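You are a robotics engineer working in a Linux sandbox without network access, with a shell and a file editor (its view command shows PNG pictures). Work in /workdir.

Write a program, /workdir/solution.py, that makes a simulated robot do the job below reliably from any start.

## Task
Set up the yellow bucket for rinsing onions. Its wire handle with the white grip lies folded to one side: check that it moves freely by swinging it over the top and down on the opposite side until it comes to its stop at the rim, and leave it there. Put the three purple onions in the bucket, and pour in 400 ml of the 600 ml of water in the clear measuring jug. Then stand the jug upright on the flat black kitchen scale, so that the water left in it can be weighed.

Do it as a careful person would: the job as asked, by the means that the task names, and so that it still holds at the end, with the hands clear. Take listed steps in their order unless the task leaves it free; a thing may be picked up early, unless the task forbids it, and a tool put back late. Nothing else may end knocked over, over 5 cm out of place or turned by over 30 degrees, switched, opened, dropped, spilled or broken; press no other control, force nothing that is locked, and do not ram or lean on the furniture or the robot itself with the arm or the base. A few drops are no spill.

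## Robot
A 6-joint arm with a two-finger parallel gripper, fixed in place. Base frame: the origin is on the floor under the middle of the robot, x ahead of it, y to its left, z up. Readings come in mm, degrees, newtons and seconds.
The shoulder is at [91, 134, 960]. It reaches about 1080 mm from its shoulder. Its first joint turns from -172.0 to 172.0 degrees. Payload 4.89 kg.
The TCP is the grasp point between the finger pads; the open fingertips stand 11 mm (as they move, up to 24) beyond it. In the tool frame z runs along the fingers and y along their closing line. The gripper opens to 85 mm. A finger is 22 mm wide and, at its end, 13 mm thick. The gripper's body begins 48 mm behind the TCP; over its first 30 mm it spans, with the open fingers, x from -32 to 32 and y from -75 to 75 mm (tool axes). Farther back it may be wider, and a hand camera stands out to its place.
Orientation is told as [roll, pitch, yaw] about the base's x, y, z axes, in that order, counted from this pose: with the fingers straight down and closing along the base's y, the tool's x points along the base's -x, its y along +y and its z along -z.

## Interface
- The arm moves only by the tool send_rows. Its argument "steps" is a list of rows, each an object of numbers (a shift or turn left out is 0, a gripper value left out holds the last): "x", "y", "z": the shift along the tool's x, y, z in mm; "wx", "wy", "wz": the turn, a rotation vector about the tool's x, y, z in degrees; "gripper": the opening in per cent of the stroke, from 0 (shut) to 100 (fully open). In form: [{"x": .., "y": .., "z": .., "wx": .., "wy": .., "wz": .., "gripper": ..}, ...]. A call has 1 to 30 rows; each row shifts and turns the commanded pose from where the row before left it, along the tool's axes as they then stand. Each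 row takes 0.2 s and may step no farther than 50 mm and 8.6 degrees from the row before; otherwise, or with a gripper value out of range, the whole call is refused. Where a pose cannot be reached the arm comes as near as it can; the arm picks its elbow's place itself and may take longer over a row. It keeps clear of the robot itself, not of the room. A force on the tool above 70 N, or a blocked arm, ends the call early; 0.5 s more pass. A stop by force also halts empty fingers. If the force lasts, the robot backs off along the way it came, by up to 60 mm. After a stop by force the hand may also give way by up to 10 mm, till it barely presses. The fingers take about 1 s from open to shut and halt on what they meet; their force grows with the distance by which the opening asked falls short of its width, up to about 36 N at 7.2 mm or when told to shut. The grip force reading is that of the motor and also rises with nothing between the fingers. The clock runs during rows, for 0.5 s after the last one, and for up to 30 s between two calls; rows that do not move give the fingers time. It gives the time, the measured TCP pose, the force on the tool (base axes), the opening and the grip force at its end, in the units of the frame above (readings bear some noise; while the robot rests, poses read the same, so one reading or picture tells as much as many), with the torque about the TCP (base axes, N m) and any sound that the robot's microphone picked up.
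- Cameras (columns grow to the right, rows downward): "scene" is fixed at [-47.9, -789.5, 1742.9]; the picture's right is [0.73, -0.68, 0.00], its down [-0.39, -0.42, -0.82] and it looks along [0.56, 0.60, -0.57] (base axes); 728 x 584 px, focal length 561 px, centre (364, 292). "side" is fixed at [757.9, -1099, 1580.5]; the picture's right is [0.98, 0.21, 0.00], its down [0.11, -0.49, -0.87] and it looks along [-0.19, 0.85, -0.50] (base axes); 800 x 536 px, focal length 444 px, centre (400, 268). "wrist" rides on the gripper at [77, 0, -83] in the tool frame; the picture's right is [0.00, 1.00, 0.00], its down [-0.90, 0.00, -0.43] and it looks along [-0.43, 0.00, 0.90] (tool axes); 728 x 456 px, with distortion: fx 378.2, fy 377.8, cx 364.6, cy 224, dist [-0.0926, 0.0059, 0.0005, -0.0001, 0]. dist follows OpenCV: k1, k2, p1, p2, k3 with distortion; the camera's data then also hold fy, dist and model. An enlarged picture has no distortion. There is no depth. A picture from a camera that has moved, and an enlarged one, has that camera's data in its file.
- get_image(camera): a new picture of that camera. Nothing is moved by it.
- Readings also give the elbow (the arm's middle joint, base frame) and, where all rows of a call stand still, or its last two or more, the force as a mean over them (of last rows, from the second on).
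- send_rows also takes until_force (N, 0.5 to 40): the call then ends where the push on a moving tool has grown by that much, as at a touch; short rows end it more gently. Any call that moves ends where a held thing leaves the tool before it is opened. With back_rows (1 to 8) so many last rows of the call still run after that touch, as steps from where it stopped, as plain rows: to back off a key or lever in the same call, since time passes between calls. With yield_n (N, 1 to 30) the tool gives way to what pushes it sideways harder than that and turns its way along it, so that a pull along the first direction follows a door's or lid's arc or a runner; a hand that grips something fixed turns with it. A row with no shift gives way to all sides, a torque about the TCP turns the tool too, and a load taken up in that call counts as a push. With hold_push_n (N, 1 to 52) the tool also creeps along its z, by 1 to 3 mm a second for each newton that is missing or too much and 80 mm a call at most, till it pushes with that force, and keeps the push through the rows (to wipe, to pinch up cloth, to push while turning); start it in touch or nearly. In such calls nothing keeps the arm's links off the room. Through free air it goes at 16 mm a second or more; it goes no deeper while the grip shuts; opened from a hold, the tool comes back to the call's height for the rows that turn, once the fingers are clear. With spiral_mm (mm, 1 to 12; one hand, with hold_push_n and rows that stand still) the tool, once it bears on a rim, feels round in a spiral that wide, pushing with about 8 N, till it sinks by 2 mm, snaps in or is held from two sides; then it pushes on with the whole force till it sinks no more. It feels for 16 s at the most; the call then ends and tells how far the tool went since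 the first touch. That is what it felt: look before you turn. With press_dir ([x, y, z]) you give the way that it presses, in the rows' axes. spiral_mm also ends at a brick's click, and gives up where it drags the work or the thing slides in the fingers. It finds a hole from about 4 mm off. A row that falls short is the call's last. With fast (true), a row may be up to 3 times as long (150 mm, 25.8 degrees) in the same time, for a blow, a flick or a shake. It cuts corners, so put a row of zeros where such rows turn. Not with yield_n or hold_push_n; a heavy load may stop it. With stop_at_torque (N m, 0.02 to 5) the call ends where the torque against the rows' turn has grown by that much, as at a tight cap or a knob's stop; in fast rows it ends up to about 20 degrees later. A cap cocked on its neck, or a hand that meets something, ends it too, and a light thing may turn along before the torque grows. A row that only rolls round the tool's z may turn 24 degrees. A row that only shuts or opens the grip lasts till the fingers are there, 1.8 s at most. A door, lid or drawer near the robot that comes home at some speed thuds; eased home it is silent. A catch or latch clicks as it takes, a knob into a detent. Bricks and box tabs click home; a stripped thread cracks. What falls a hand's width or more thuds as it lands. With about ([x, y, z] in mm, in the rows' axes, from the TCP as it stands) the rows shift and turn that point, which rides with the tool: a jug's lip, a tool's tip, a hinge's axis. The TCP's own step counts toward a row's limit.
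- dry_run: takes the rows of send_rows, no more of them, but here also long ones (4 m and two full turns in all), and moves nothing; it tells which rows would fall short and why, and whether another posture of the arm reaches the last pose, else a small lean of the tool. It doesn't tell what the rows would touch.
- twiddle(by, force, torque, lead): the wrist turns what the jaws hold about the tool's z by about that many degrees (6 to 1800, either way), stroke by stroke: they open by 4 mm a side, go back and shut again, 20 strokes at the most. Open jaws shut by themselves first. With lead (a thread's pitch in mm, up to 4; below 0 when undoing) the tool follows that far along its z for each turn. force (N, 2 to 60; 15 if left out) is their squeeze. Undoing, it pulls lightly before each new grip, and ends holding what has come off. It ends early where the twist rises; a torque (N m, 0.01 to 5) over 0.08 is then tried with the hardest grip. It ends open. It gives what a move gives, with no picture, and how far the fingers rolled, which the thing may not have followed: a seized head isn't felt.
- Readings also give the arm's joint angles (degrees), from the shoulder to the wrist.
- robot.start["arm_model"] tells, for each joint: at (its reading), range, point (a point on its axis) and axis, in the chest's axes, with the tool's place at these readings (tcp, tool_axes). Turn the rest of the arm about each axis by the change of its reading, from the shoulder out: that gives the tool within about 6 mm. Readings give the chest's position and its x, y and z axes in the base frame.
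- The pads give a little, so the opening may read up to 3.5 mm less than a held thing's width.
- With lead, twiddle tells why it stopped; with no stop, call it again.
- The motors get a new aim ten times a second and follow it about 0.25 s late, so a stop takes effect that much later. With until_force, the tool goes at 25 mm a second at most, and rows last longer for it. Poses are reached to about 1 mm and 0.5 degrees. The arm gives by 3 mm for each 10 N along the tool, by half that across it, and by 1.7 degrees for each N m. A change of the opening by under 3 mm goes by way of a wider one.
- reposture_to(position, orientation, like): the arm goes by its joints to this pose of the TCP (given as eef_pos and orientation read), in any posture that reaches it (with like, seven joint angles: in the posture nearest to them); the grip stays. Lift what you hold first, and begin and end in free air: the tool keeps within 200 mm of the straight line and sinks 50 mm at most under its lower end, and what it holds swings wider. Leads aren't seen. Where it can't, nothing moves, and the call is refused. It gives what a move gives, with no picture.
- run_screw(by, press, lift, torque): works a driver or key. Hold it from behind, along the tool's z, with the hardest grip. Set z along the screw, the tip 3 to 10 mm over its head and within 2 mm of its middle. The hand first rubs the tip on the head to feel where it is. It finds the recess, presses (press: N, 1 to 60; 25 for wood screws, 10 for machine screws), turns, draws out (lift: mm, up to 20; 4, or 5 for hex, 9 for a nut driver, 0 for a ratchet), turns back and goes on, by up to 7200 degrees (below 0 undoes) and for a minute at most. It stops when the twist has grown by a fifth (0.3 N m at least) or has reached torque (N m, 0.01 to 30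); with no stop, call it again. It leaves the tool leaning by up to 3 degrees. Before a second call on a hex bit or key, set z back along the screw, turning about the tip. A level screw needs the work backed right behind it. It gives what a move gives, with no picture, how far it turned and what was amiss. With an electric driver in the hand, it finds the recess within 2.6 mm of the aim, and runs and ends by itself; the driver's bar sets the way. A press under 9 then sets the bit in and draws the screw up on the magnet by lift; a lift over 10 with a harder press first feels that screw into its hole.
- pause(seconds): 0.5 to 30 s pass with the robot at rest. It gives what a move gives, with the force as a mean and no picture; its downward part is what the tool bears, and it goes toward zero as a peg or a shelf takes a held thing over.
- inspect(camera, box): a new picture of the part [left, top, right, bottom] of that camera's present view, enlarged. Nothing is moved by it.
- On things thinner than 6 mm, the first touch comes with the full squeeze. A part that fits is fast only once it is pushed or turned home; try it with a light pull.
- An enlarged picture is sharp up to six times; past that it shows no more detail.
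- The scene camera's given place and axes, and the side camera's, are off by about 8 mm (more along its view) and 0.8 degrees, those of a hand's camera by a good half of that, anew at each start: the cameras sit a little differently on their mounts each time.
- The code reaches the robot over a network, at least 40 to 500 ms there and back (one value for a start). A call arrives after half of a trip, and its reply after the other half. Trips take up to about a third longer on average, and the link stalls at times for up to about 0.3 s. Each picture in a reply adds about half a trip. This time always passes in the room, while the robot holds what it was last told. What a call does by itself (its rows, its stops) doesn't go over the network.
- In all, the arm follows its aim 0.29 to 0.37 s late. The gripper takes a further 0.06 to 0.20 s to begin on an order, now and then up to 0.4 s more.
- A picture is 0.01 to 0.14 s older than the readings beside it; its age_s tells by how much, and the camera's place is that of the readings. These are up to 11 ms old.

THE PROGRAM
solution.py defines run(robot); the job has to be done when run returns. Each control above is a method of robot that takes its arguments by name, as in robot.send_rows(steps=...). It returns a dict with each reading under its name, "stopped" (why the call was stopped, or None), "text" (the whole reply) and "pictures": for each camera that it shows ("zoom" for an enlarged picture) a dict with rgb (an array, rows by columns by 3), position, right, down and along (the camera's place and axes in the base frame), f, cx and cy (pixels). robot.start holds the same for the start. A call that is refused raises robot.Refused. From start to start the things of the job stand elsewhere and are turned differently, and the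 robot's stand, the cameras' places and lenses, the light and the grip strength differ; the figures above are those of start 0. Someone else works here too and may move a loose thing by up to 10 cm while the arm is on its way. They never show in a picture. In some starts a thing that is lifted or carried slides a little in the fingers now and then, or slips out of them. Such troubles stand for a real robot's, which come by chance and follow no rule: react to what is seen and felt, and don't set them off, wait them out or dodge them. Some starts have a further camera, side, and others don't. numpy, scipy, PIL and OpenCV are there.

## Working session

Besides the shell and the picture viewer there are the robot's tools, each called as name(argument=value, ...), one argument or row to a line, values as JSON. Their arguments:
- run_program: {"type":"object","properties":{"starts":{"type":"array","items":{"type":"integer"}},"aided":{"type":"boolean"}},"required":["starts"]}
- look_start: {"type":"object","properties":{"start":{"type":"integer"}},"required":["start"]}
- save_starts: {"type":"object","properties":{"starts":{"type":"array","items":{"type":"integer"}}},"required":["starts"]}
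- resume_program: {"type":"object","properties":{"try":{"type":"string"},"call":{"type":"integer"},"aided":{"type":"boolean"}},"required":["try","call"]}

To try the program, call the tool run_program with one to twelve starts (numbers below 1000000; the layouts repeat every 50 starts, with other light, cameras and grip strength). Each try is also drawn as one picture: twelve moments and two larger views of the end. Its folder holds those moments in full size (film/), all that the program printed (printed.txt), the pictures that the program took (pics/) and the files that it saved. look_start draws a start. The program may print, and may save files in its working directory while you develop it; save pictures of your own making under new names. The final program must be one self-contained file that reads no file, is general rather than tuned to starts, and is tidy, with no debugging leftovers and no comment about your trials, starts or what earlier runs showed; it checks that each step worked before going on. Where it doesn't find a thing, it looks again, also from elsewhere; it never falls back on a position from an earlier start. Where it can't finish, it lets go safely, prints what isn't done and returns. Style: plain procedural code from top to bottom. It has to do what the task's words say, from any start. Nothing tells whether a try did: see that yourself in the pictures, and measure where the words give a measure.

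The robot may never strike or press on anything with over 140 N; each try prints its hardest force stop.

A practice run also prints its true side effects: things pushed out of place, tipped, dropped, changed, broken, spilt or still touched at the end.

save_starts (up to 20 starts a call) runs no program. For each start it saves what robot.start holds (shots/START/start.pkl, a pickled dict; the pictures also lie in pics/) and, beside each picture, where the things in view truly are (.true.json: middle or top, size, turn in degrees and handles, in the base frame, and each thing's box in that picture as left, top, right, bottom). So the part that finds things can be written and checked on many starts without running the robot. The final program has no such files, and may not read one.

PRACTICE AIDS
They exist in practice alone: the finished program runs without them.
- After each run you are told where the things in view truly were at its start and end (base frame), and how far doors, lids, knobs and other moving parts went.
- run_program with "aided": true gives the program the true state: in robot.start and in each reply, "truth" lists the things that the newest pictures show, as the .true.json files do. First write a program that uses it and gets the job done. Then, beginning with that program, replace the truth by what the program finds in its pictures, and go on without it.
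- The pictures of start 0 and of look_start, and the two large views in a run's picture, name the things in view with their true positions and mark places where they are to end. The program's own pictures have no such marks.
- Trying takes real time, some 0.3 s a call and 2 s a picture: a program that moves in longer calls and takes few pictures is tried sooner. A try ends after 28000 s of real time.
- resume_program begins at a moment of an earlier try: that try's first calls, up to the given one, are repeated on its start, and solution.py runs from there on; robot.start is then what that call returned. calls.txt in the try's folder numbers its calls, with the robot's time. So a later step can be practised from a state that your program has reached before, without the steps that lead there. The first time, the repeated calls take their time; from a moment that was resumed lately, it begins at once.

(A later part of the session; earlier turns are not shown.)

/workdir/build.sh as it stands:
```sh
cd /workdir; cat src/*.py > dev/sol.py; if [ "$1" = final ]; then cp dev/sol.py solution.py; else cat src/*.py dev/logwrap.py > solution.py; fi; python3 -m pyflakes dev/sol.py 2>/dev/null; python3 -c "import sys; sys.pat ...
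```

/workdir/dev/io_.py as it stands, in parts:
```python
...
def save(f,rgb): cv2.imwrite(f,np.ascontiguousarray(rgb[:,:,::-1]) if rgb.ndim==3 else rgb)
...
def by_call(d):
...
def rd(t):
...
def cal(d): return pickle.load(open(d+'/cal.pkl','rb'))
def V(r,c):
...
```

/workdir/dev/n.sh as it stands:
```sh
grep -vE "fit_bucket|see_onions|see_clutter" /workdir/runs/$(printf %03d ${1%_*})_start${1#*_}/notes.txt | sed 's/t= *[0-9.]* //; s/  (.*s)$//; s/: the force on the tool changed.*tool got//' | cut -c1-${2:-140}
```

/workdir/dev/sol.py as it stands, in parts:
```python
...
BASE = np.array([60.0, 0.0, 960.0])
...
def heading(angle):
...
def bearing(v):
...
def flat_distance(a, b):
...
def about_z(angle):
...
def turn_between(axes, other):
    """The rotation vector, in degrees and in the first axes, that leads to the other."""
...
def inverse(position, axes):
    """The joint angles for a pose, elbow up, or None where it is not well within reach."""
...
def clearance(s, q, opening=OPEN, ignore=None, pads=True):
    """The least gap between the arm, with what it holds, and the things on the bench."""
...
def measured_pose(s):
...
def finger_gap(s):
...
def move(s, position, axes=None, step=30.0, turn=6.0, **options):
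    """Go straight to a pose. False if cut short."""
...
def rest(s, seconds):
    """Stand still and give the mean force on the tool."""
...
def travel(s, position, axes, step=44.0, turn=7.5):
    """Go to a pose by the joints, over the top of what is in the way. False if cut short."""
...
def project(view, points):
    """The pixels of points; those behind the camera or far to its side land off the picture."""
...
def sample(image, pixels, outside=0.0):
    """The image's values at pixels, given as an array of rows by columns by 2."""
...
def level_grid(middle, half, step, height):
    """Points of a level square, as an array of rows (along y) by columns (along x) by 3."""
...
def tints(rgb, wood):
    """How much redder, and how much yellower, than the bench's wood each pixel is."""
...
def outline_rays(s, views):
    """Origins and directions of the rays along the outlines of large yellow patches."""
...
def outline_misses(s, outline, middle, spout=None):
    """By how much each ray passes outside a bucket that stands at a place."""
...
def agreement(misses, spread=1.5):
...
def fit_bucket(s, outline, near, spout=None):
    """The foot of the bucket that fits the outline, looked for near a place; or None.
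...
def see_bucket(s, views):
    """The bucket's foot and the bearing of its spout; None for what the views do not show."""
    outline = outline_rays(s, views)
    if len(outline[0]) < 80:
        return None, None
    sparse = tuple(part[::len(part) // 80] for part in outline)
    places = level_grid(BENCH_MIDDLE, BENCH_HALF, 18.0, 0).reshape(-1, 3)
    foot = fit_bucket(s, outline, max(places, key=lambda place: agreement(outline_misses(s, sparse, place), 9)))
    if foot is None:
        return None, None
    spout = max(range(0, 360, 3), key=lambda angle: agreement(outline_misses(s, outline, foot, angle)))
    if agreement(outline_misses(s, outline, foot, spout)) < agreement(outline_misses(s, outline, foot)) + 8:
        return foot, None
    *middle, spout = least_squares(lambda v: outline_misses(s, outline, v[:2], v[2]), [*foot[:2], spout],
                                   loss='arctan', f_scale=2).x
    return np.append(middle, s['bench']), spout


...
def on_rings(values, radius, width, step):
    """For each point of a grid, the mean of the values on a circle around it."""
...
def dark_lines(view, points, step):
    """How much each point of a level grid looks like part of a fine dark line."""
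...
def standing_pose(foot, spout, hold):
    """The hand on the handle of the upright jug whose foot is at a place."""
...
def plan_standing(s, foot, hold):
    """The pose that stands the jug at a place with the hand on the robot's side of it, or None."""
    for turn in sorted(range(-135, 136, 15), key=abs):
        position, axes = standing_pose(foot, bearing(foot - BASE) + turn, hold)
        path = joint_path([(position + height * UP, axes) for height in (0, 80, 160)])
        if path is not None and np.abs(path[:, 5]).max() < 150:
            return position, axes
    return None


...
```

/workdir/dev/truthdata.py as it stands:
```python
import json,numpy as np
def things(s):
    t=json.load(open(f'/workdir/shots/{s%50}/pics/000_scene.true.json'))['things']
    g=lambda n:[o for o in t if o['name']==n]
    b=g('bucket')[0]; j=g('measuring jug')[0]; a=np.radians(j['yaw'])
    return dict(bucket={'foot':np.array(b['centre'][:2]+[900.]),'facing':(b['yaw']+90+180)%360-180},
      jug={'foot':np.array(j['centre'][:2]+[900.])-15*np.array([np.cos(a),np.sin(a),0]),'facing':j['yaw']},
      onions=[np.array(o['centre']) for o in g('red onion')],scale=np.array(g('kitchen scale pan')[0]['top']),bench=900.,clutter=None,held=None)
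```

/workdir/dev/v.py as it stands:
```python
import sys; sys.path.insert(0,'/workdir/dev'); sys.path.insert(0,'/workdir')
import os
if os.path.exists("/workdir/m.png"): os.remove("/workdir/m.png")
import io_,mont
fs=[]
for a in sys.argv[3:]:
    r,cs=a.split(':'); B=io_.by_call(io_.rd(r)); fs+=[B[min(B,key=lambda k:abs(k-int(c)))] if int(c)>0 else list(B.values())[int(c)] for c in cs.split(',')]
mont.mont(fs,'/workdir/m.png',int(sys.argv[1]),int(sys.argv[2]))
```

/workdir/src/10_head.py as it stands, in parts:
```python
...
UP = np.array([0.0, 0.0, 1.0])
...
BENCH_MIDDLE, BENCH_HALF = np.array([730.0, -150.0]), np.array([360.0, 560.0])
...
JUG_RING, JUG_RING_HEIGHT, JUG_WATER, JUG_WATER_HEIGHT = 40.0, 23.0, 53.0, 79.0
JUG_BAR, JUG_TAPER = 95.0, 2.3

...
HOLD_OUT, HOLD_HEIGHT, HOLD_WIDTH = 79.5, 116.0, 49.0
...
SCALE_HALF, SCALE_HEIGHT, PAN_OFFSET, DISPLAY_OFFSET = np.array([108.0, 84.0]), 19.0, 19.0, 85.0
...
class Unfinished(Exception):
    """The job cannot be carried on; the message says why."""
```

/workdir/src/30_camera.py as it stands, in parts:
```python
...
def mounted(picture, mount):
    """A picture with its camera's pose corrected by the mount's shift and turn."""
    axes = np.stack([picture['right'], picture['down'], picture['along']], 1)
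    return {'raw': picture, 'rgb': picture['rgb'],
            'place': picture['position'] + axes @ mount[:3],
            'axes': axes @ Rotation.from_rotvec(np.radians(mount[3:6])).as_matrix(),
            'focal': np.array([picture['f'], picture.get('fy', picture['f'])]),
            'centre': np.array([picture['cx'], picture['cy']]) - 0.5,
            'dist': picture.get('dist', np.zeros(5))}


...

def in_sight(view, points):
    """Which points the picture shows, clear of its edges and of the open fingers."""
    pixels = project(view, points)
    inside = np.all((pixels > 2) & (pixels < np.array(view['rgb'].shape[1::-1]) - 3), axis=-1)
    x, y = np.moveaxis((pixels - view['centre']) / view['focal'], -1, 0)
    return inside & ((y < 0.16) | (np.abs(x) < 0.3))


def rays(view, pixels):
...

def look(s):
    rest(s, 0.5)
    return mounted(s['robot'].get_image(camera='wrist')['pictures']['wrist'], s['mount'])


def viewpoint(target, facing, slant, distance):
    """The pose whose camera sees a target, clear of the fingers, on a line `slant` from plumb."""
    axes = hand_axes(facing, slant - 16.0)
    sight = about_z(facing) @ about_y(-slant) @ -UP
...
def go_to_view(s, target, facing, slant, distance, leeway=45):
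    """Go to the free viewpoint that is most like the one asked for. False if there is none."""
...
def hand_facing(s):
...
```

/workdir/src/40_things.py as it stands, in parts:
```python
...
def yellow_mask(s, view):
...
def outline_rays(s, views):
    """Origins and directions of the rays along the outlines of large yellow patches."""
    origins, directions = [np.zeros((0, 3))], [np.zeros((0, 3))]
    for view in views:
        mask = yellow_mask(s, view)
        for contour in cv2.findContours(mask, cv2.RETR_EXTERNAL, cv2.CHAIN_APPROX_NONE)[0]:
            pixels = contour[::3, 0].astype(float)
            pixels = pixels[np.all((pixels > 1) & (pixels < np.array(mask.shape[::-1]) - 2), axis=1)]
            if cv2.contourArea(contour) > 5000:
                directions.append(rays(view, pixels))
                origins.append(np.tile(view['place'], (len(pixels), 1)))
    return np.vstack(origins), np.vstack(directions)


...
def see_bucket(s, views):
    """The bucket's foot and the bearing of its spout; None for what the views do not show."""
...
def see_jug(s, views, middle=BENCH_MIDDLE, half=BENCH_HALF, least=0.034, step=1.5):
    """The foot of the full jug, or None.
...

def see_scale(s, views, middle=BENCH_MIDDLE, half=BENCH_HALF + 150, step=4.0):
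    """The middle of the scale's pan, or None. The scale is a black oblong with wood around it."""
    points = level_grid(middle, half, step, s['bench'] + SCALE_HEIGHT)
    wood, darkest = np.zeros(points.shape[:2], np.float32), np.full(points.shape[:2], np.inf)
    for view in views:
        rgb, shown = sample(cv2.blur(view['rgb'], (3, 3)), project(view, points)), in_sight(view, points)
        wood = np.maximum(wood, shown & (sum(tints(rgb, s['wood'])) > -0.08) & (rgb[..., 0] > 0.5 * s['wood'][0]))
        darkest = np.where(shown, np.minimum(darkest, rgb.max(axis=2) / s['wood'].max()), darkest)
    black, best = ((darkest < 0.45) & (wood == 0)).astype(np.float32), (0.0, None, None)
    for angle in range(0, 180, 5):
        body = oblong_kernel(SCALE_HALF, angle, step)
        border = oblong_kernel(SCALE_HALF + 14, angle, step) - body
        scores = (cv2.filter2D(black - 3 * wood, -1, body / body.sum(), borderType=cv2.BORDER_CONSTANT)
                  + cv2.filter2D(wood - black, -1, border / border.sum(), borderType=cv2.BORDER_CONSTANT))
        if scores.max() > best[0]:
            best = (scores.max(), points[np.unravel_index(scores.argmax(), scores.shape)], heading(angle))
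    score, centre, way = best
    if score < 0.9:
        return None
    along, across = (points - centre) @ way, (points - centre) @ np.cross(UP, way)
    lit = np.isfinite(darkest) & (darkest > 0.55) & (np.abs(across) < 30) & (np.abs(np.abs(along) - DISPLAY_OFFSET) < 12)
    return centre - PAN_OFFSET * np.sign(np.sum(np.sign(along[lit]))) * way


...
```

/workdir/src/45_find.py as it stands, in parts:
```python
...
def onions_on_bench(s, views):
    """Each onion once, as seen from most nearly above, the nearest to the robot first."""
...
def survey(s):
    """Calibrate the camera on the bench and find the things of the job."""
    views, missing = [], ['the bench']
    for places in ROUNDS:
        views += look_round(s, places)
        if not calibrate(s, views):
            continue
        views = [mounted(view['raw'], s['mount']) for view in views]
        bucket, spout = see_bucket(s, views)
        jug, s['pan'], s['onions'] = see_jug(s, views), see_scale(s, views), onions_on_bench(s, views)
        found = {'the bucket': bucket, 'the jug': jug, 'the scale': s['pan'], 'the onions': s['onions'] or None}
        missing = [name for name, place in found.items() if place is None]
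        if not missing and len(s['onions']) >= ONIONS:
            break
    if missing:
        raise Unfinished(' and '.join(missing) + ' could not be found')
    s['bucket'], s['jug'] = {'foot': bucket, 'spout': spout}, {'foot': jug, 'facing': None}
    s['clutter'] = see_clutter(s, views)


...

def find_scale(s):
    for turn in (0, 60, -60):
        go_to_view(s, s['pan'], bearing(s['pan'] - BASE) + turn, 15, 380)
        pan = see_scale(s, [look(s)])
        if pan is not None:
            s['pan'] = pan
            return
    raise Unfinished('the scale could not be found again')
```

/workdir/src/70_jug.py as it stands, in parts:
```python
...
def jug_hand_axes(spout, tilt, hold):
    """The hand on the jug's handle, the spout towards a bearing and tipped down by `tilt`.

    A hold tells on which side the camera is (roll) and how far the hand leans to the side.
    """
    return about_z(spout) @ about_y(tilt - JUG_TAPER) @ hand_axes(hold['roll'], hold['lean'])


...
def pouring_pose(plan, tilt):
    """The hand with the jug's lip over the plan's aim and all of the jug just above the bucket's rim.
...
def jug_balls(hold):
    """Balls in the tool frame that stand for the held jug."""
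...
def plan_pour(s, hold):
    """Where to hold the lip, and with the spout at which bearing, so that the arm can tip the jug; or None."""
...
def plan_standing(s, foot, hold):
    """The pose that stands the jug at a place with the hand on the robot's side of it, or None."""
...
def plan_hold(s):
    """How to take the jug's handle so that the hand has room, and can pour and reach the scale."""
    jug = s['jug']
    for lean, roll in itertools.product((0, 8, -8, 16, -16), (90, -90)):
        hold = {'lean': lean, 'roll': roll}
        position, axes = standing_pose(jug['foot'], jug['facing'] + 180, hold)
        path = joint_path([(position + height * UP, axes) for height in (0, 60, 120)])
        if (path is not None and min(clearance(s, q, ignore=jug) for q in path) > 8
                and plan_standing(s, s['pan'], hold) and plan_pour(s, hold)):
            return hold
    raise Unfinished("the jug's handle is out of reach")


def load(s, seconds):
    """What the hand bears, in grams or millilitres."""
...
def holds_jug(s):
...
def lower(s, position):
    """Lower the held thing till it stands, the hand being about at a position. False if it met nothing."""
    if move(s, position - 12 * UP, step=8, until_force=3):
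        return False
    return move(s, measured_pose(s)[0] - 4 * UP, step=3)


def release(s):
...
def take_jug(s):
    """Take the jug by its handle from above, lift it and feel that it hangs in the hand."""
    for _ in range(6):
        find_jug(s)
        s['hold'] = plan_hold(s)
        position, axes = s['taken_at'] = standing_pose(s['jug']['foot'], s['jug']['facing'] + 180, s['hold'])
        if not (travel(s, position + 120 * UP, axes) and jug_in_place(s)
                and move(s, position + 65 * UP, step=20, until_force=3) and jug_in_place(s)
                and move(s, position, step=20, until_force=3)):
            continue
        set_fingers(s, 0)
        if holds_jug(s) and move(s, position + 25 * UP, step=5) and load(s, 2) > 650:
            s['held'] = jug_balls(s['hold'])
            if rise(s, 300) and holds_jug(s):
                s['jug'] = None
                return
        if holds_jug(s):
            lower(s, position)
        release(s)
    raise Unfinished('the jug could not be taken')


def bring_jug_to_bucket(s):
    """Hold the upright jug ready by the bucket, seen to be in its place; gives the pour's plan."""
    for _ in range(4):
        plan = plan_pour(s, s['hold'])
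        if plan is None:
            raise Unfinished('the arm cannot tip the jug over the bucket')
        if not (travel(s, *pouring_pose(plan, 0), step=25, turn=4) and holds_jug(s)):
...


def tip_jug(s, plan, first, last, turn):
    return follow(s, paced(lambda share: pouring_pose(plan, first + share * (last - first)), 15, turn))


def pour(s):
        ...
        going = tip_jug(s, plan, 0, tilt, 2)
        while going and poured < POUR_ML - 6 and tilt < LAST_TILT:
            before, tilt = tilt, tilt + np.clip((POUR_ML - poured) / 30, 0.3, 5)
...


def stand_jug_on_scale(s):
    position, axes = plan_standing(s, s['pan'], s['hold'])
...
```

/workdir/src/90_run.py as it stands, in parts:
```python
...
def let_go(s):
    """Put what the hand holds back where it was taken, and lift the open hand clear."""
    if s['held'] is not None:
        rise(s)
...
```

```bash
cd /workdir; for k in 45 35 44 24; do echo == $k; sh dev/n.sh 27_$k 150 | awk '/find_scale/{f=1} f' | grep -vE "plan_pour|best_bear|find_jug|find_scale" | awk '{printf "%s | ", $0} END{print ""}' | sed 's/ -> /:/g; s/  */ /g'; done; python3 dev/v.py 5 360 27_45:-5,-4,-3,-2,-1 27_35:-5,-4,-3,-2,-1 27_44:-5,-4,-3,-2,-1 27_24:-5,-4,-3,-2,-1
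```

```text
== 45
 109 see_jug:[566.5, -215.0, 899.2] | 112 see_jug:[566.5, -215.0, 899.2] | 115 see_jug:[566.5, -215.0, 899.2] | 115 plan_hold:{lean:0,roll:90} | 118 see_jug:[567.0, -214.5, 899.2] | 118 jug_in_place:True | 121 see_jug:[567.0, -214.5, 899.2] | 121 jug_in_place:True | 125 load:764.5 | 126 take_jug:None | 130 see_bucket:[[621.7, 331.0, 899.2],268.6] | 130 bring_jug_to_bucket:{aim:[632.9, 335.3, 899.2],pull:[-172.3, -101.5, -0.0],spout:-160,hold:{lean:0,roll:90}} | 131 load:753.3 | 135 load:770.6 | 138 load:718.7 | 141 load:603.5 | 144 load:504.6 | 147 load:376.1 | 150 load:375.1 | 153 load:353.7 | 155 load:354.7 | 159 see_scale:[573.0, -496.0, 918.2] | 162 see_scale:None | 163 STOP stopped in row 8 at [552.6, -446.8, 1038.8] gap 48.9 | 164 lower:True | 165 load:-192.7 | 169 see_scale:[611.0, -500.0, 918.2] | 172 see_scale:None | 
== 35
 109 see_jug:[661.0, -240.5, 897.7] | 112 see_jug:[661.0, -240.5, 897.7] | 115 see_jug:[661.0, -240.5, 897.7] | 115 plan_hold:{lean:0,roll:90} | 118 see_jug:[661.5, -240.0, 897.7] | 118 jug_in_place:True | 121 see_jug:[661.5, -241.5, 897.7] | 121 jug_in_place:True | 125 load:758.4 | 126 take_jug:None | 129 see_bucket:[None,None] | 129 bring_jug_to_bucket:{aim:[641.2, 213.0, 897.7],pull:[-150.1, -55.5, -0.0],spout:-170,hold:{lean:0,roll:90}} | 130 load:757.4 | 134 load:752.3 | 137 load:732.9 | 140 load:672.8 | 143 load:552.5 | 146 load:440.4 | 149 load:373.1 | 152 load:364.9 | 155 load:363.9 | 158 load:361.9 | 160 load:346.6 | 164 see_scale:[621.0, -500.0, 916.7] | 167 see_scale:None | 168 STOP stopped in row 10 at [606.5, -449.6, 1032.5] gap 49.3 | 169 lower:True | 170 load:-518.9 | 174 see_scale:[663.0, -500.0, 916.7] | 177 see_scale:None | 
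== 44
 107 see_jug:[547.0, -300.5, 899.1] | 110 see_jug:[547.0, -300.5, 899.1] | 113 see_jug:[547.0, -300.5, 899.1] | 113 plan_hold:{lean:0,roll:90} | 116 see_jug:[546.0, -300.0, 899.1] | 116 jug_in_place:True | 119 see_jug:[547.5, -300.0, 899.1] | 119 jug_in_place:True | 123 load:748.2 | 124 take_jug:None | 127 see_bucket:[[649.8, 249.1, 899.1],19.5] | 127 bring_jug_to_bucket:{aim:[660.5, 248.5, 899.1],pull:[-184.5, -77.1, -0.0],spout:-170,hold:{lean:0,roll:90}} | 128 load:753.3 | 132 load:758.4 | 135 load:762.5 | 138 load:678.9 | 141 load:557.6 | 144 load:441.4 | 147 load:370.0 | 150 load:358.8 | 152 load:354.7 | 156 see_scale:[621.0, -548.0, 918.1] | 159 see_scale:None | 160 STOP stopped in row 9 at [604.2, -495.2, 1034.0] gap 48.9 | 161 lower:True | 162 load:-486.2 | 166 see_scale:None | 169 see_scale:None | 
== 24
 142 see_jug:[721.0, -278.0, 899.7] | 145 see_jug:[721.0, -278.0, 899.7] | 148 see_jug:[721.0, -278.0, 899.7] | 148 plan_hold:{lean:8,roll:-90} | 151 see_jug:[721.5, -279.0, 899.7] | 151 jug_in_place:True | 154 see_jug:[720.0, -277.5, 899.7] | 154 jug_in_place:True | 158 load:762.5 | 159 take_jug:None | 162 see_bucket:[[643.8, 250.7, 899.7],103.6] | 162 bring_jug_to_bucket:{aim:[654.2, 252.4, 899.7],pull:[-146.9, -63.5, -0.0],spout:-180,hold:{lean:8,roll:-90}} | 163 load:762.5 | 167 load:754.3 | 170 load:718.7 | 173 load:634.0 | 176 load:500.5 | 179 load:401.6 | 182 load:366.0 | 184 load:366.0 | 188 see_scale:None | 191 see_scale:None | 192 STOP stopped in row 8 at [602.2, -448.3, 1041.8] gap 48.8 | 193 lower:True | 194 load:-307.8 | 198 see_scale:None | 201 see_scale:None | 
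```

View /workdir/m.png

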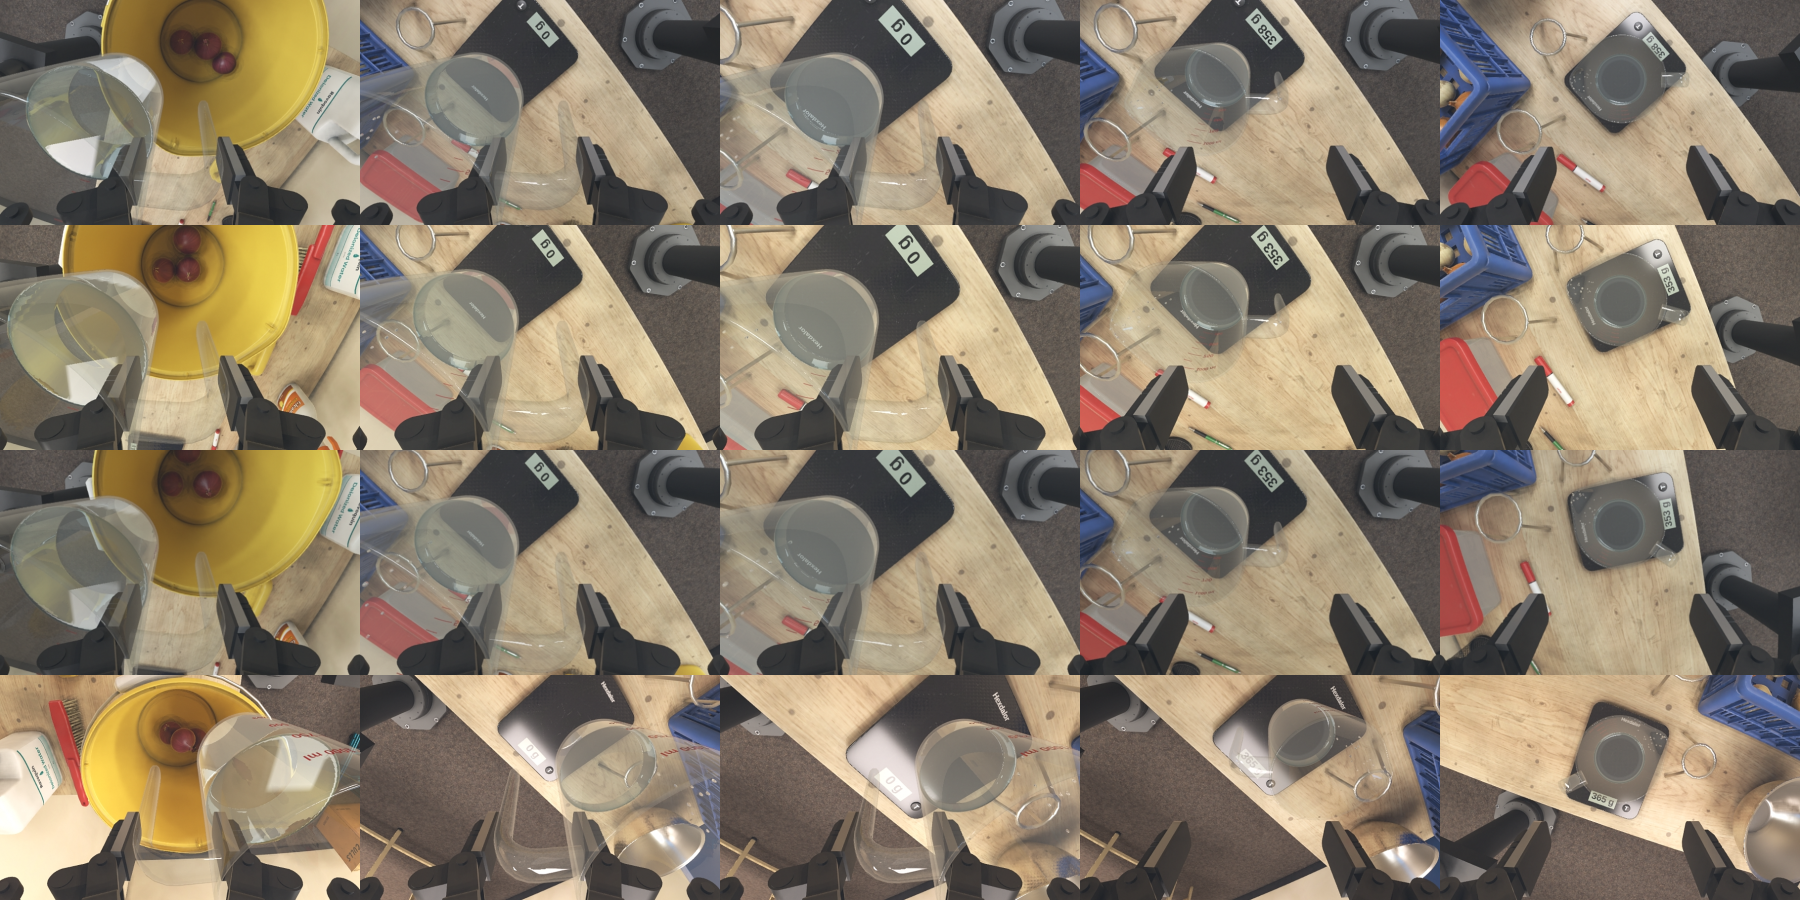

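```bash
cd /workdir && python3 - <<'E'
import sys; sys.path.insert(0,'/workdir/dev')
import io_,sol as S,numpy as np,truthdata,cv2
for r in ('27_45','27_35','27_44','27_24','23_46','23_17','23_24','23_8','23_48','22_0','23_35'):
    s,v=io_.V(r,-1); pan=truthdata.things(int(r.split('_')[1]))['scale']; out=[]
    for h,R in ((44,50),(48,50),(48,51.5),(52,51),(23+18,40),(18+144,58.5)):
        P=S.level_grid(pan,(110,110),1.5,s['bench']+h); L=S.dark_lines(v,P,1.5)
        sc=S.on_rings(-L if R!=40 else L,R,1.6,1.5); i=np.unravel_index(sc.argmax(),sc.shape); far=np.linalg.norm((P-P[i])[...,:2],axis=2)>25
        out.append('%.3f/%.3f@%.0f'%(sc.max(),sc[far].max(),S.flat_distance(P[i],pan)))
    P=S.level_grid(pan,(110,110),1.5,s['bench']+48); rgb=S.sample(v['rgb'],S.project(v,P)); g=-S.tints(rgb,s['wood'])[0]
    sc=S.on_rings(g,47,5,1.5)-S.on_rings(g,56,5,1.5); sc[:42]=sc[-42:]=0; sc[:,:42]=0; sc[:,-42:]=0; i=np.unravel_index(sc.argmax(),sc.shape); far=np.linalg.norm((P-P[i])[...,:2],axis=2)>20
    print(r,*out,'| %.3f/%.3f@%.0f'%(sc.max(),sc[far].max(),S.flat_distance(P[i],pan)))
E
```

```text
27_45 0.019/0.013@2 0.017/0.013@2 0.015/0.013@3 0.014/0.013@3 0.019/0.019@1 0.021/0.015@6 | 0.074/0.036@4
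27_35 0.016/0.012@4 0.012/0.011@7 0.011/0.011@3 0.011/0.011@3 0.023/0.017@6 0.018/0.017@41 | 0.077/0.032@4
27_44 0.022/0.012@1 0.017/0.013@7 0.014/0.012@2 0.014/0.013@9 0.026/0.015@9 0.017/0.016@28 | 0.080/0.036@4
27_24 0.022/0.013@6 0.018/0.013@4 0.015/0.013@8 0.014/0.013@3 0.025/0.020@8 0.019/0.017@8 | 0.087/0.036@7
23_46 0.023/0.015@4 0.018/0.015@4 0.015/0.015@58 0.016/0.015@1 0.021/0.021@6 0.017/0.014@1 | 0.078/0.032@7
23_17 0.016/0.012@4 0.013/0.012@4 0.013/0.012@4 0.012/0.012@4 0.019/0.017@7 0.019/0.016@4 | 0.077/0.032@4
23_24 0.023/0.012@1 0.019/0.011@1 0.014/0.010@6 0.013/0.011@6 0.024/0.017@4 0.018/0.018@43 | 0.087/0.031@3
23_8 0.015/0.013@4 0.013/0.013@4 0.011/0.011@67 0.012/0.011@64 0.021/0.018@9 0.025/0.018@5 | 0.077/0.033@5
23_48 0.022/0.013@1 0.017/0.013@1 0.013/0.013@7 0.014/0.013@55 0.024/0.018@4 0.015/0.015@27 | 0.084/0.036@3
22_0 0.023/0.013@2 0.020/0.014@4 0.016/0.013@5 0.015/0.012@5 0.024/0.016@4 0.023/0.018@2 | 0.084/0.035@2
23_35 0.017/0.012@79 0.017/0.012@81 0.017/0.011@80 0.013/0.009@81 0.012/0.007@94 0.000/0.000@156 | 0.016/0.009@51
```

```bash
cd /workdir && python3 - <<'E'
def sub(f,a,b):
    f='src/'+f; t=open(f).read(); assert t.count(a)==1,(f,a,t.count(a)); open(f,'w').write(t.replace(a,b))
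sub('30_camera.py',"""    return {'raw': picture, 'rgb': picture['rgb'],
""","""    return {'raw': picture, 'rgb': picture['rgb'], 'hidden': np.zeros(picture['rgb'].shape[:2], bool),
""")
sub('30_camera.py','''def in_sight(view, points):
    """Which points the picture shows, clear of its edges and of the open fingers."""
    pixels = project(view, points)
    inside = np.all((pixels > 2) & (pixels < np.array(view['rgb'].shape[1::-1]) - 3), axis=-1)
    x, y = np.moveaxis((pixels - view['centre']) / view['focal'], -1, 0)
    return inside & ((y < 0.16) | (np.abs(x) < 0.3))
''','''def in_picture(view, pixels):
    """Which pixels are clear of the picture's edges and of what the hand holds."""
    inside = np.all((pixels > 2) & (pixels < np.array(view['rgb'].shape[1::-1]) - 3), axis=-1)
    columns, rows = np.moveaxis(pixels * inside[..., None], -1, 0).astype(int)
    return inside & ~view['hidden'][rows, columns]


def in_sight(view, points):
    """Which points the picture shows, clear of the fingers too."""
    pixels = project(view, points)
    x, y = np.moveaxis((pixels - view['centre']) / view['focal'], -1, 0)
    return in_picture(view, pixels) & ((y < 0.16) | (np.abs(x) < 0.3))
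''')
sub('30_camera.py','''def look(s):
    rest(s, 0.5)
    return mounted(s['robot'].get_image(camera='wrist')['pictures']['wrist'], s['mount'])
''','''def look(s):
    """A view from the resting hand, with the part marked that a held thing hides."""
    rest(s, 0.5)
    view = mounted(s['robot'].get_image(camera='wrist')['pictures']['wrist'], s['mount'])
    if s['held'] is not None:
        view['hidden'] = hidden_by(view, measured_pose(s), s['held'])
    return view
''')
sub('30_camera.py','''def look(s):''','''def hidden_by(view, pose, balls):
    """The mask of the pixels that balls, given in the tool frame, may cover."""
    rows, columns = view['hidden'].shape
    pixels = np.dstack(np.meshgrid(np.arange(2, columns, 4), np.arange(2, rows, 4)))
    middles = pose[0] + balls[:, :3] @ pose[1].T - view['place']
    misses = np.linalg.norm(np.cross(rays(view, pixels)[:, None], middles), axis=2) - balls[:, 3]
    coarse = (misses.min(axis=1) < 8).reshape(pixels.shape[:2])
    return cv2.resize(coarse.astype(np.uint8), (columns, rows)) > 0


def look(s):''')
sub('40_things.py',"""        mask = yellow_mask(s, view)
        for contour in cv2.findContours(mask, cv2.RETR_EXTERNAL, cv2.CHAIN_APPROX_NONE)[0]:
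            pixels = contour[::3, 0].astype(float)
            pixels = pixels[np.all((pixels > 1) & (pixels < np.array(mask.shape[::-1]) - 2), axis=1)]
""","""        for contour in cv2.findContours(yellow_mask(s, view), cv2.RETR_EXTERNAL, cv2.CHAIN_APPROX_NONE)[0]:
            pixels = contour[::3, 0].astype(float)
            pixels = pixels[in_picture(view, pixels)]
""")
sub('40_things.py','''def see_scale(s, views, middle=BENCH_MIDDLE, half=BENCH_HALF + 150, step=4.0):
    """The middle of the scale's pan, or None. The scale is a black oblong with wood around it."""
    points = level_grid(middle, half, step, s['bench'] + SCALE_HEIGHT)
''','''def see_scale(s, views, step=4.0):
    """The middles of the scale and of its pan, or None for both. It is a black oblong with wood around it."""
    points = level_grid(BENCH_MIDDLE, BENCH_HALF + 150, step, s['bench'] + SCALE_HEIGHT)
''')
sub('40_things.py',"""    if score < 0.9:
        return None
""","""    if score < 0.9:
        return None, None
""")
sub('40_things.py',"    return centre - PAN_OFFSET * np.sign(np.sum(np.sign(along[lit]))) * way\n",'''    return centre, centre - PAN_OFFSET * np.sign(np.sum(np.sign(along[lit]))) * way


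def see_jug_on_pan(s, view, step=1.5):
    """Whether a view from above shows the jug's water, a bluish disc, upon the scale's pan."""
    points = level_grid(s['pan'], (90, 90), step, s['pan'][2] + JUG_REST_HEIGHT)
    blue = -tints(sample(view['rgb'], project(view, points)), s['wood'])[0]
    scores = on_rings(blue, JUG_REST - 4, 5, step) - on_rings(blue, JUG_REST + 5, 5, step)
    return scores[np.linalg.norm((points - s['pan'])[..., :2], axis=2) < 28].max() > 0.05
''')
sub('10_head.py',"JUG_BAR, JUG_TAPER = 95.0, 2.3","JUG_REST, JUG_REST_HEIGHT, JUG_BAR, JUG_TAPER = 51.0, 30.0, 95.0, 2.3")
sub('45_find.py',"""        bucket, spout = see_bucket(s, views)
        jug, s['pan'], s['onions'] = see_jug(s, views), see_scale(s, views), onions_on_bench(s, views)
""","""        (bucket, spout), (s['scale'], s['pan']) = see_bucket(s, views), see_scale(s, views)
        jug, s['onions'] = see_jug(s, views), onions_on_bench(s, views)
""")
t=open('src/45_find.py').read(); t=t[:t.index('\n\ndef find_scale')]; open('src/45_find.py','w').write(t)
sub('90_run.py',"        find_scale(s)\n","")
sub('90_run.py',"    if s['held'] is not None:","    if s['held'] is not None and finger_gap(s) > 20:")
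sub('70_jug.py',"""    for lean, roll in itertools.product((0, 8, -8, 16, -16), (90, -90)):
        hold = {'lean': lean, 'roll': roll}
""","""    for hover, lean, roll in itertools.product((120, 70), (0, 8, -8, 16, -16), (90, -90)):
        hold = {'lean': lean, 'roll': roll, 'hover': hover}
""")
sub('70_jug.py',"for height in (0, 60, 120)])","for height in (0, 60, hover)])")
sub('70_jug.py',"    A hold tells on which side the camera is (roll) and how far the hand leans to the side.\n","    A hold tells on which side the camera is (roll), how far the hand leans to the side, and from\n    what height it comes down (hover).\n")
sub('70_jug.py',"travel(s, position + 120 * UP, axes) and jug_in_place","travel(s, position + s['hold']['hover'] * UP, axes) and jug_in_place")
sub('70_jug.py',"measured_pose(s)[0] - 4 * UP, step=3","measured_pose(s)[0] - 3 * UP, step=3")
sub('70_jug.py',"POUR_ML - 6 and","POUR_ML - 10 and")
t=open('src/70_jug.py').read()
a=t.index('def bring_jug_to_bucket'); b=t.index('def tip_jug')
t=t[:a]+'''def carry_jug(s, position, axes):
    if not (travel(s, position, axes, step=25, turn=4) and holds_jug(s)):
        raise Unfinished('the jug slipped or was stopped on its way')


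def sight_past_jug(s, see, position, axes):
    """Carry the upright jug to a pose and give the place that `see` finds from there, or None.

    The hand turns this way and that for more views, as the jug hides a part of each.
    """
    views, place = [], None
    for turn in (0, 40, -40, 80, -80):
        q = inverse(position, about_z(turn) @ axes)
        if place is None and q is not None and (turn == 0 or clearance(s, q, HOLD_WIDTH) > 5):
            carry_jug(s, position, about_z(turn) @ axes)
            views.append(look(s))
            place = see(s, views)[0]
    if len(views) > 1:
        carry_jug(s, position, axes)
    return place


def bring_jug_to_bucket(s):
    """Hold the upright jug ready by the bucket, seen to be in its place; gives the pour's plan."""
    for _ in range(4):
        plan = plan_pour(s, s['hold'])
        if plan is None:
            raise Unfinished('the arm cannot tip the jug over the bucket')
        foot = sight_past_jug(s, see_bucket, *pouring_pose(plan, 0))
        if foot is None:
            continue
        if flat_distance(foot, s['bucket']['foot']) < 15:
            return plan
        s['bucket']['foot'] = foot
    raise Unfinished('the bucket is not seen to stand under the jug')


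'''+t[b:t.index('def stand_jug_on_scale')]+'''def bring_jug_to_scale(s):
    """Hold the jug above the pan, following the scale if it is seen elsewhere; gives the hand's goal."""
    for _ in range(4):
        pose = plan_standing(s, s['pan'], s['hold'])
        if pose is None:
            raise Unfinished('the scale is out of reach')
        middle = sight_past_jug(s, see_scale, pose[0] + 160 * UP, pose[1])
        if middle is None or flat_distance(middle, s['scale']) < 15:
            return pose[0]
        s['scale'], s['pan'] = middle, s['pan'] + middle - s['scale']
    raise Unfinished('the scale does not stay in its place')


def stand_jug_on_scale(s):
    """Lower the jug till the pan bears it, let go, and see from above that it stands there."""
    position = bring_jug_to_scale(s)
    if not (move(s, position + 45 * UP, step=20) and lower(s, position)):
        raise Unfinished("the jug did not meet the scale's pan")
    release(s)
    s['jug'] = {'foot': s['pan'], 'facing': None}
    for turn in (0, 90, 90):
        go_to_view(s, s['pan'] + 80 * UP, hand_facing(s) + turn, 0, 320, 180)
        if see_jug_on_pan(s, look(s)):
            return
    raise Unfinished('the jug is not seen to stand on the pan')
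'''
open('src/70_jug.py','w').write(t)
E
sh build.sh; cat > dev/t_held.py <<'E'
import sys; sys.path.insert(0,'/workdir/dev')
import io_,sol as S,numpy as np,truthdata,cv2,pickle,time
ims=[]
for r,hold in (('27_45',(0,90)),('27_35',(0,90)),('27_44',(0,90)),('27_24',(8,-90))):
    d=io_.rd(r); B=list(io_.by_call(d)); L=pickle.load(open(d+'/log.pkl','rb')); T=truthdata.things(int(r.split('_')[1]))
    for k in (-5,-4):
        s,v=io_.V(r,k); s['reading']=L[B[k]-1][2]; t=time.time()
        v['hidden']=S.hidden_by(v,S.measured_pose(s),S.jug_balls({'lean':hold[0],'roll':hold[1]}))
        print(r,(S.see_bucket if k==-5 else S.see_scale)(s,[v]),T['scale'],round(time.time()-t,1))
        im=v['rgb'].copy(); im[v['hidden'],1]//=2; ims.append(cv2.resize(im,(364,228)))
    s,v=io_.V(r,-1); s['pan']=T['scale']; print(S.see_jug_on_pan(s,v))
io_.save('/workdir/m.png',np.vstack([np.hstack(ims[::2]),np.hstack(ims[1::2])]))
E
python3 dev/t_held.py
```

```text
27_45 (array([621.63773833, 330.80910162, 899.23942327]), np.float64(268.0256187753542)) [ 612. -500.  918.] 0.4
27_45 (None, None) [ 612. -500.  918.] 0.8
True
27_35 (None, None) [ 662. -500.  918.] 0.4
27_35 (None, None) [ 662. -500.  918.] 0.9
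True
27_44 (array([649.7350957 , 249.1026026 , 899.05530241]), np.float64(19.408237360817004)) [ 662. -550.  918.] 0.4
27_44 (None, None) [ 662. -550.  918.] 1.1
True
27_24 (array([643.72548381, 250.73622088, 899.69102337]), np.float64(103.8182421441505)) [ 662. -500.  918.] 0.4
27_24 (None, None) [ 662. -500.  918.] 0.9
True
```

View /workdir/m.png

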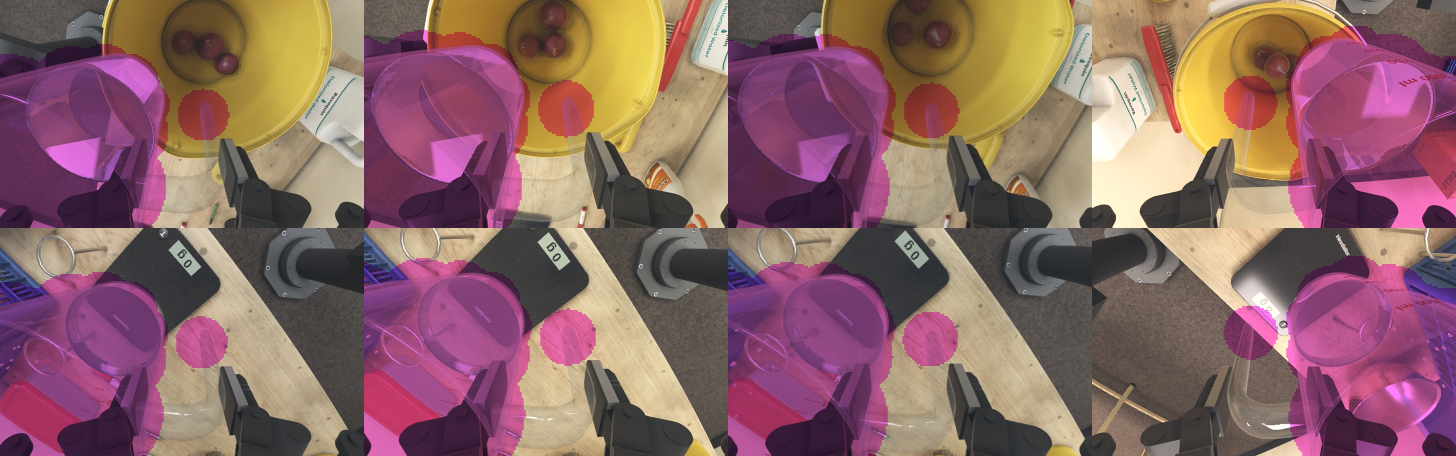

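```bash
cd /workdir && python3 - <<'E'
import sys; sys.path.insert(0,'/workdir/dev')
import io_,sol as S,numpy as np,truthdata,cv2,pickle
r='27_35'; d=io_.rd(r); B=list(io_.by_call(d)); L=pickle.load(open(d+'/log.pkl','rb'))
s,v=io_.V(r,-5); s['reading']=L[B[-5]-1][2]; v['hidden']=S.hidden_by(v,S.measured_pose(s),S.jug_balls({'lean':0,'roll':90}))
o=S.outline_rays(s,[v]); m=S.outline_misses(s,o,np.array([629,211.])); print(len(m),S.agreement(m),(m>-4).sum(),(m>4).sum()); print(S.fit_bucket(s,o,np.array([629,211,900.])))
im=v['rgb'].copy(); px=S.project(v,o[0]+200*o[1]).astype(int)
for p,k in zip(px,m): cv2.circle(im,tuple(p),2,(0,255,0) if abs(k)<3 else (255,0,0) if k>0 else (0,0,255),-1)
io_.save('m0.png',np.hstack([im,np.dstack([S.yellow_mask(s,v)*255]*3)]))
E
```

```text
435 83.5000639244337 173 55
[629.99745459 212.00121585 897.65221374]
```

View /workdir/m0.png

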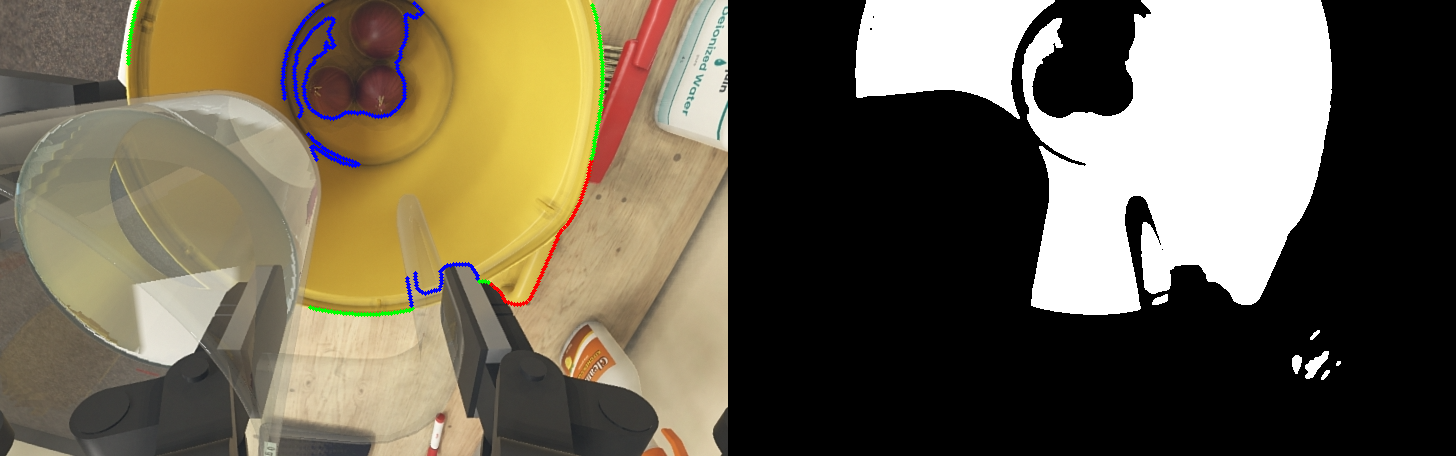

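```bash
cd /workdir && cp dev/sol.py dev/sol_old.py && python3 - <<'E'
def sub(f,a,b):
    f='src/'+f; t=open(f).read(); assert t.count(a)==1,(f,a,t.count(a)); open(f,'w').write(t.replace(a,b))
sub('40_things.py',"""    foot = fit_bucket(s, outline, max(places, key=lambda place: agreement(outline_misses(s, sparse, place), 9)))
""","""    misses = [outline_misses(s, sparse, place) for place in places]
    foot = fit_bucket(s, outline, places[np.argmax([agreement(m, 9) - 0.5 * np.sum(m > 18) for m in misses])])
""")
t=open('src/70_jug.py').read()
a=t.index('def sight_past_jug'); b=t.index('def tip_jug')
t=t[:a]+'''def sight_past_jug(s, see, poses):
    """The place that `see` finds, or None. The held jug hides a part of each view, so they are added up."""
    views = []
    for pose in poses:
        q = inverse(*pose)
        if q is not None and clearance(s, q, HOLD_WIDTH) > 5:
            carry_jug(s, *pose)
            views.append(look(s))
            place = see(s, views)[0]
            if place is not None:
                return place
    return None


def bring_jug_to_bucket(s):
    """Hold the upright jug ready by the bucket, seen to be in its place; gives the pour's plan."""
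    for _ in range(4):
        plan = plan_pour(s, s['hold'])
        if plan is None:
            raise Unfinished('the arm cannot tip the jug over the bucket')
        position, axes = pouring_pose(plan, 0)
        foot = sight_past_jug(s, see_bucket, [(position, about_z(turn) @ axes) for turn in (0, 40, -40, 80, -80)])
        if foot is not None and flat_distance(foot, s['bucket']['foot']) < 15:
            carry_jug(s, position, axes)
            return plan
        if foot is not None:
            s['bucket']['foot'] = foot
    raise Unfinished('the bucket is not seen to stand under the jug')


'''+t[b:]
a=t.index('def bring_jug_to_scale'); b=t.index("    release(s)\n    s['jug'] = {'foot': s['pan']")
t=t[:a]+'''def follow_scale(s):
    """Look past the held jug at the scale, and note its place if it has been moved."""
    poses = []
    for turn in (0, 60, -60, 120, -120, 180):
        spout = bearing(s['scale'] - BASE) + turn
        position, axes = standing_pose(s['scale'] + 100 * heading(spout) + 170 * UP, spout, s['hold'])
        poses.append((position + 40 * axes[:, 0], axes))
    here = measured_pose(s)[1]
    middle = sight_past_jug(s, see_scale, sorted(poses, key=lambda pose: np.linalg.norm(turn_between(here, pose[1]))))
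    if middle is None:
        raise Unfinished('the scale could not be found again')
    if flat_distance(middle, s['scale']) > 10:
        s['scale'], s['pan'] = middle, s['pan'] + middle - s['scale']


def stand_jug_on_scale(s):
    """Lower the jug till the pan bears it, let go, and see from above that it stands there."""
    follow_scale(s)
    goal = plan_standing(s, s['pan'], s['hold'])
    if goal is None:
        raise Unfinished('the scale is out of reach')
    carry_jug(s, goal[0] + 120 * UP, goal[1])
    if not (move(s, goal[0] + 40 * UP, step=20) and lower(s, goal[0])):
        raise Unfinished("the jug did not meet the scale's pan")
'''+t[b:]
t=t.replace("for height in (0, 80, 160)]","for height in (0, 60, 120)]")
open('src/70_jug.py','w').write(t)
E
sh build.sh; cat > dev/t_b.py <<'E'
import sys; sys.path.insert(0,'/workdir/dev')
import io_,sol as S,sol_old as O,numpy as np,truthdata,pickle,glob
n=0;st={}
for r in sys.argv[1:]:
    d=io_.rd(r); B=io_.by_call(d); T=truthdata.things(int(r.split('_')[1])); s=io_.cal(d)
    for c,f in B.items():
        v=S.mounted(io_.load(f),s['mount'])
        if len(S.outline_rays(s,[v])[0])<80: continue
        k=tuple('-' if x is None else 'ok' if S.flat_distance(x,T['bucket']['foot'])<12 else 'BAD' for x in (O.see_bucket(s,[v])[0],S.see_bucket(s,[v])[0]))
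        st[k]=st.get(k,0)+1
        if k[0]!=k[1] or 'BAD' in k: print(r,c,k,end='; ')
print(st)
E
(python3 dev/t_b.py 27_45 27_35 23_46 > /tmp/a & python3 dev/t_b.py 27_44 27_24 23_17 23_8 >/tmp/b; wait); cat /tmp/a /tmp/b
python3 - <<'E'
import sys; sys.path.insert(0,'/workdir/dev')
import sol as S,numpy as np
for sc in ((594,-500),(644,-500),(644,-550),(594,-550),(694,-550),(720,-600)):
  for roll in (90,-90):
    out=[]
    for turn in (0,60,-60,120,-120,180):
        c=np.array([*sc,919.]); sp=S.bearing(c-S.BASE)+turn; p,a=S.standing_pose(c+100*S.heading(sp)+170*S.UP,sp,{'lean':0,'roll':roll}); q=S.inverse(p+40*a[:,0],a)
        if q is not None: out.append((turn,round(q[5])))
    print(sc,roll,out)
import truthdata; print({tuple(truthdata.things(k)['scale']) for k in range(50)})
E
```

```text
27_45 68 ('BAD', 'BAD'); 27_45 71 ('BAD', 'BAD'); 27_45 85 ('BAD', 'BAD'); 27_45 88 ('BAD', 'BAD'); 27_45 96 ('-', 'ok'); 27_35 97 ('-', 'ok'); 27_35 129 ('-', 'ok'); 23_46 73 ('BAD', 'BAD'); 23_46 76 ('BAD', 'BAD'); {('ok', 'ok'): 42, ('-', '-'): 7, ('BAD', 'BAD'): 6, ('-', 'ok'): 3}
27_24 50 ('BAD', 'BAD'); 27_24 61 ('-', 'ok'); 27_24 91 ('BAD', 'BAD'); 27_24 142 ('BAD', 'BAD'); 27_24 151 ('BAD', 'BAD'); 23_17 43 ('BAD', 'BAD'); 23_17 60 ('BAD', 'BAD'); 23_17 63 ('BAD', 'BAD'); 23_17 122 ('ok', '-'); 23_8 44 ('BAD', 'BAD'); 23_8 89 ('-', 'ok'); {('ok', 'ok'): 64, ('-', '-'): 23, ('BAD', 'BAD'): 8, ('-', 'ok'): 2, ('ok', '-'): 1}
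(594, -500) 90 [(0, -103), (-60, -43), (-120, 20), (180, 82)]
(594, -500) -90 [(0, 83), (60, 21), (120, -42), (-120, -162), (180, -104)]
(644, -500) 90 [(-60, -43), (-120, 20), (180, 83)]
(644, -500) -90 [(60, 22), (120, -41), (180, -103)]
(644, -550) 90 []
(644, -550) -90 []
(594, -550) 90 [(-60, -43), (-120, 20), (180, 83)]
(594, -550) -90 [(60, 22), (120, -41), (180, -103)]
(694, -550) 90 []
(694, -550) -90 []
(720, -600) 90 []
(720, -600) -90 []
{(np.float64(662.0), np.float64(-500.0), np.float64(918.0)), (np.float64(662.0), np.float64(-600.0), np.float64(918.0)), (np.float64(662.0), np.float64(-550.0), np.float64(918.0)), (np.float64(612.0), np.float64(-550.0), np.float64(918.0)), (np.float64(612.0), np.float64(-500.0), np.float64(918.0)), (np.float64(612.0), np.float64(-600.0), np.float64(918.0)), (np.float64(562.0), np.float64(-600.0), np.float64(918.0)), (np.float64(562.0), np.float64(-550.0), np.float64(918.0)), (np.float64(562.0), np.float64(-500.0), np.float64(918.0))}
```

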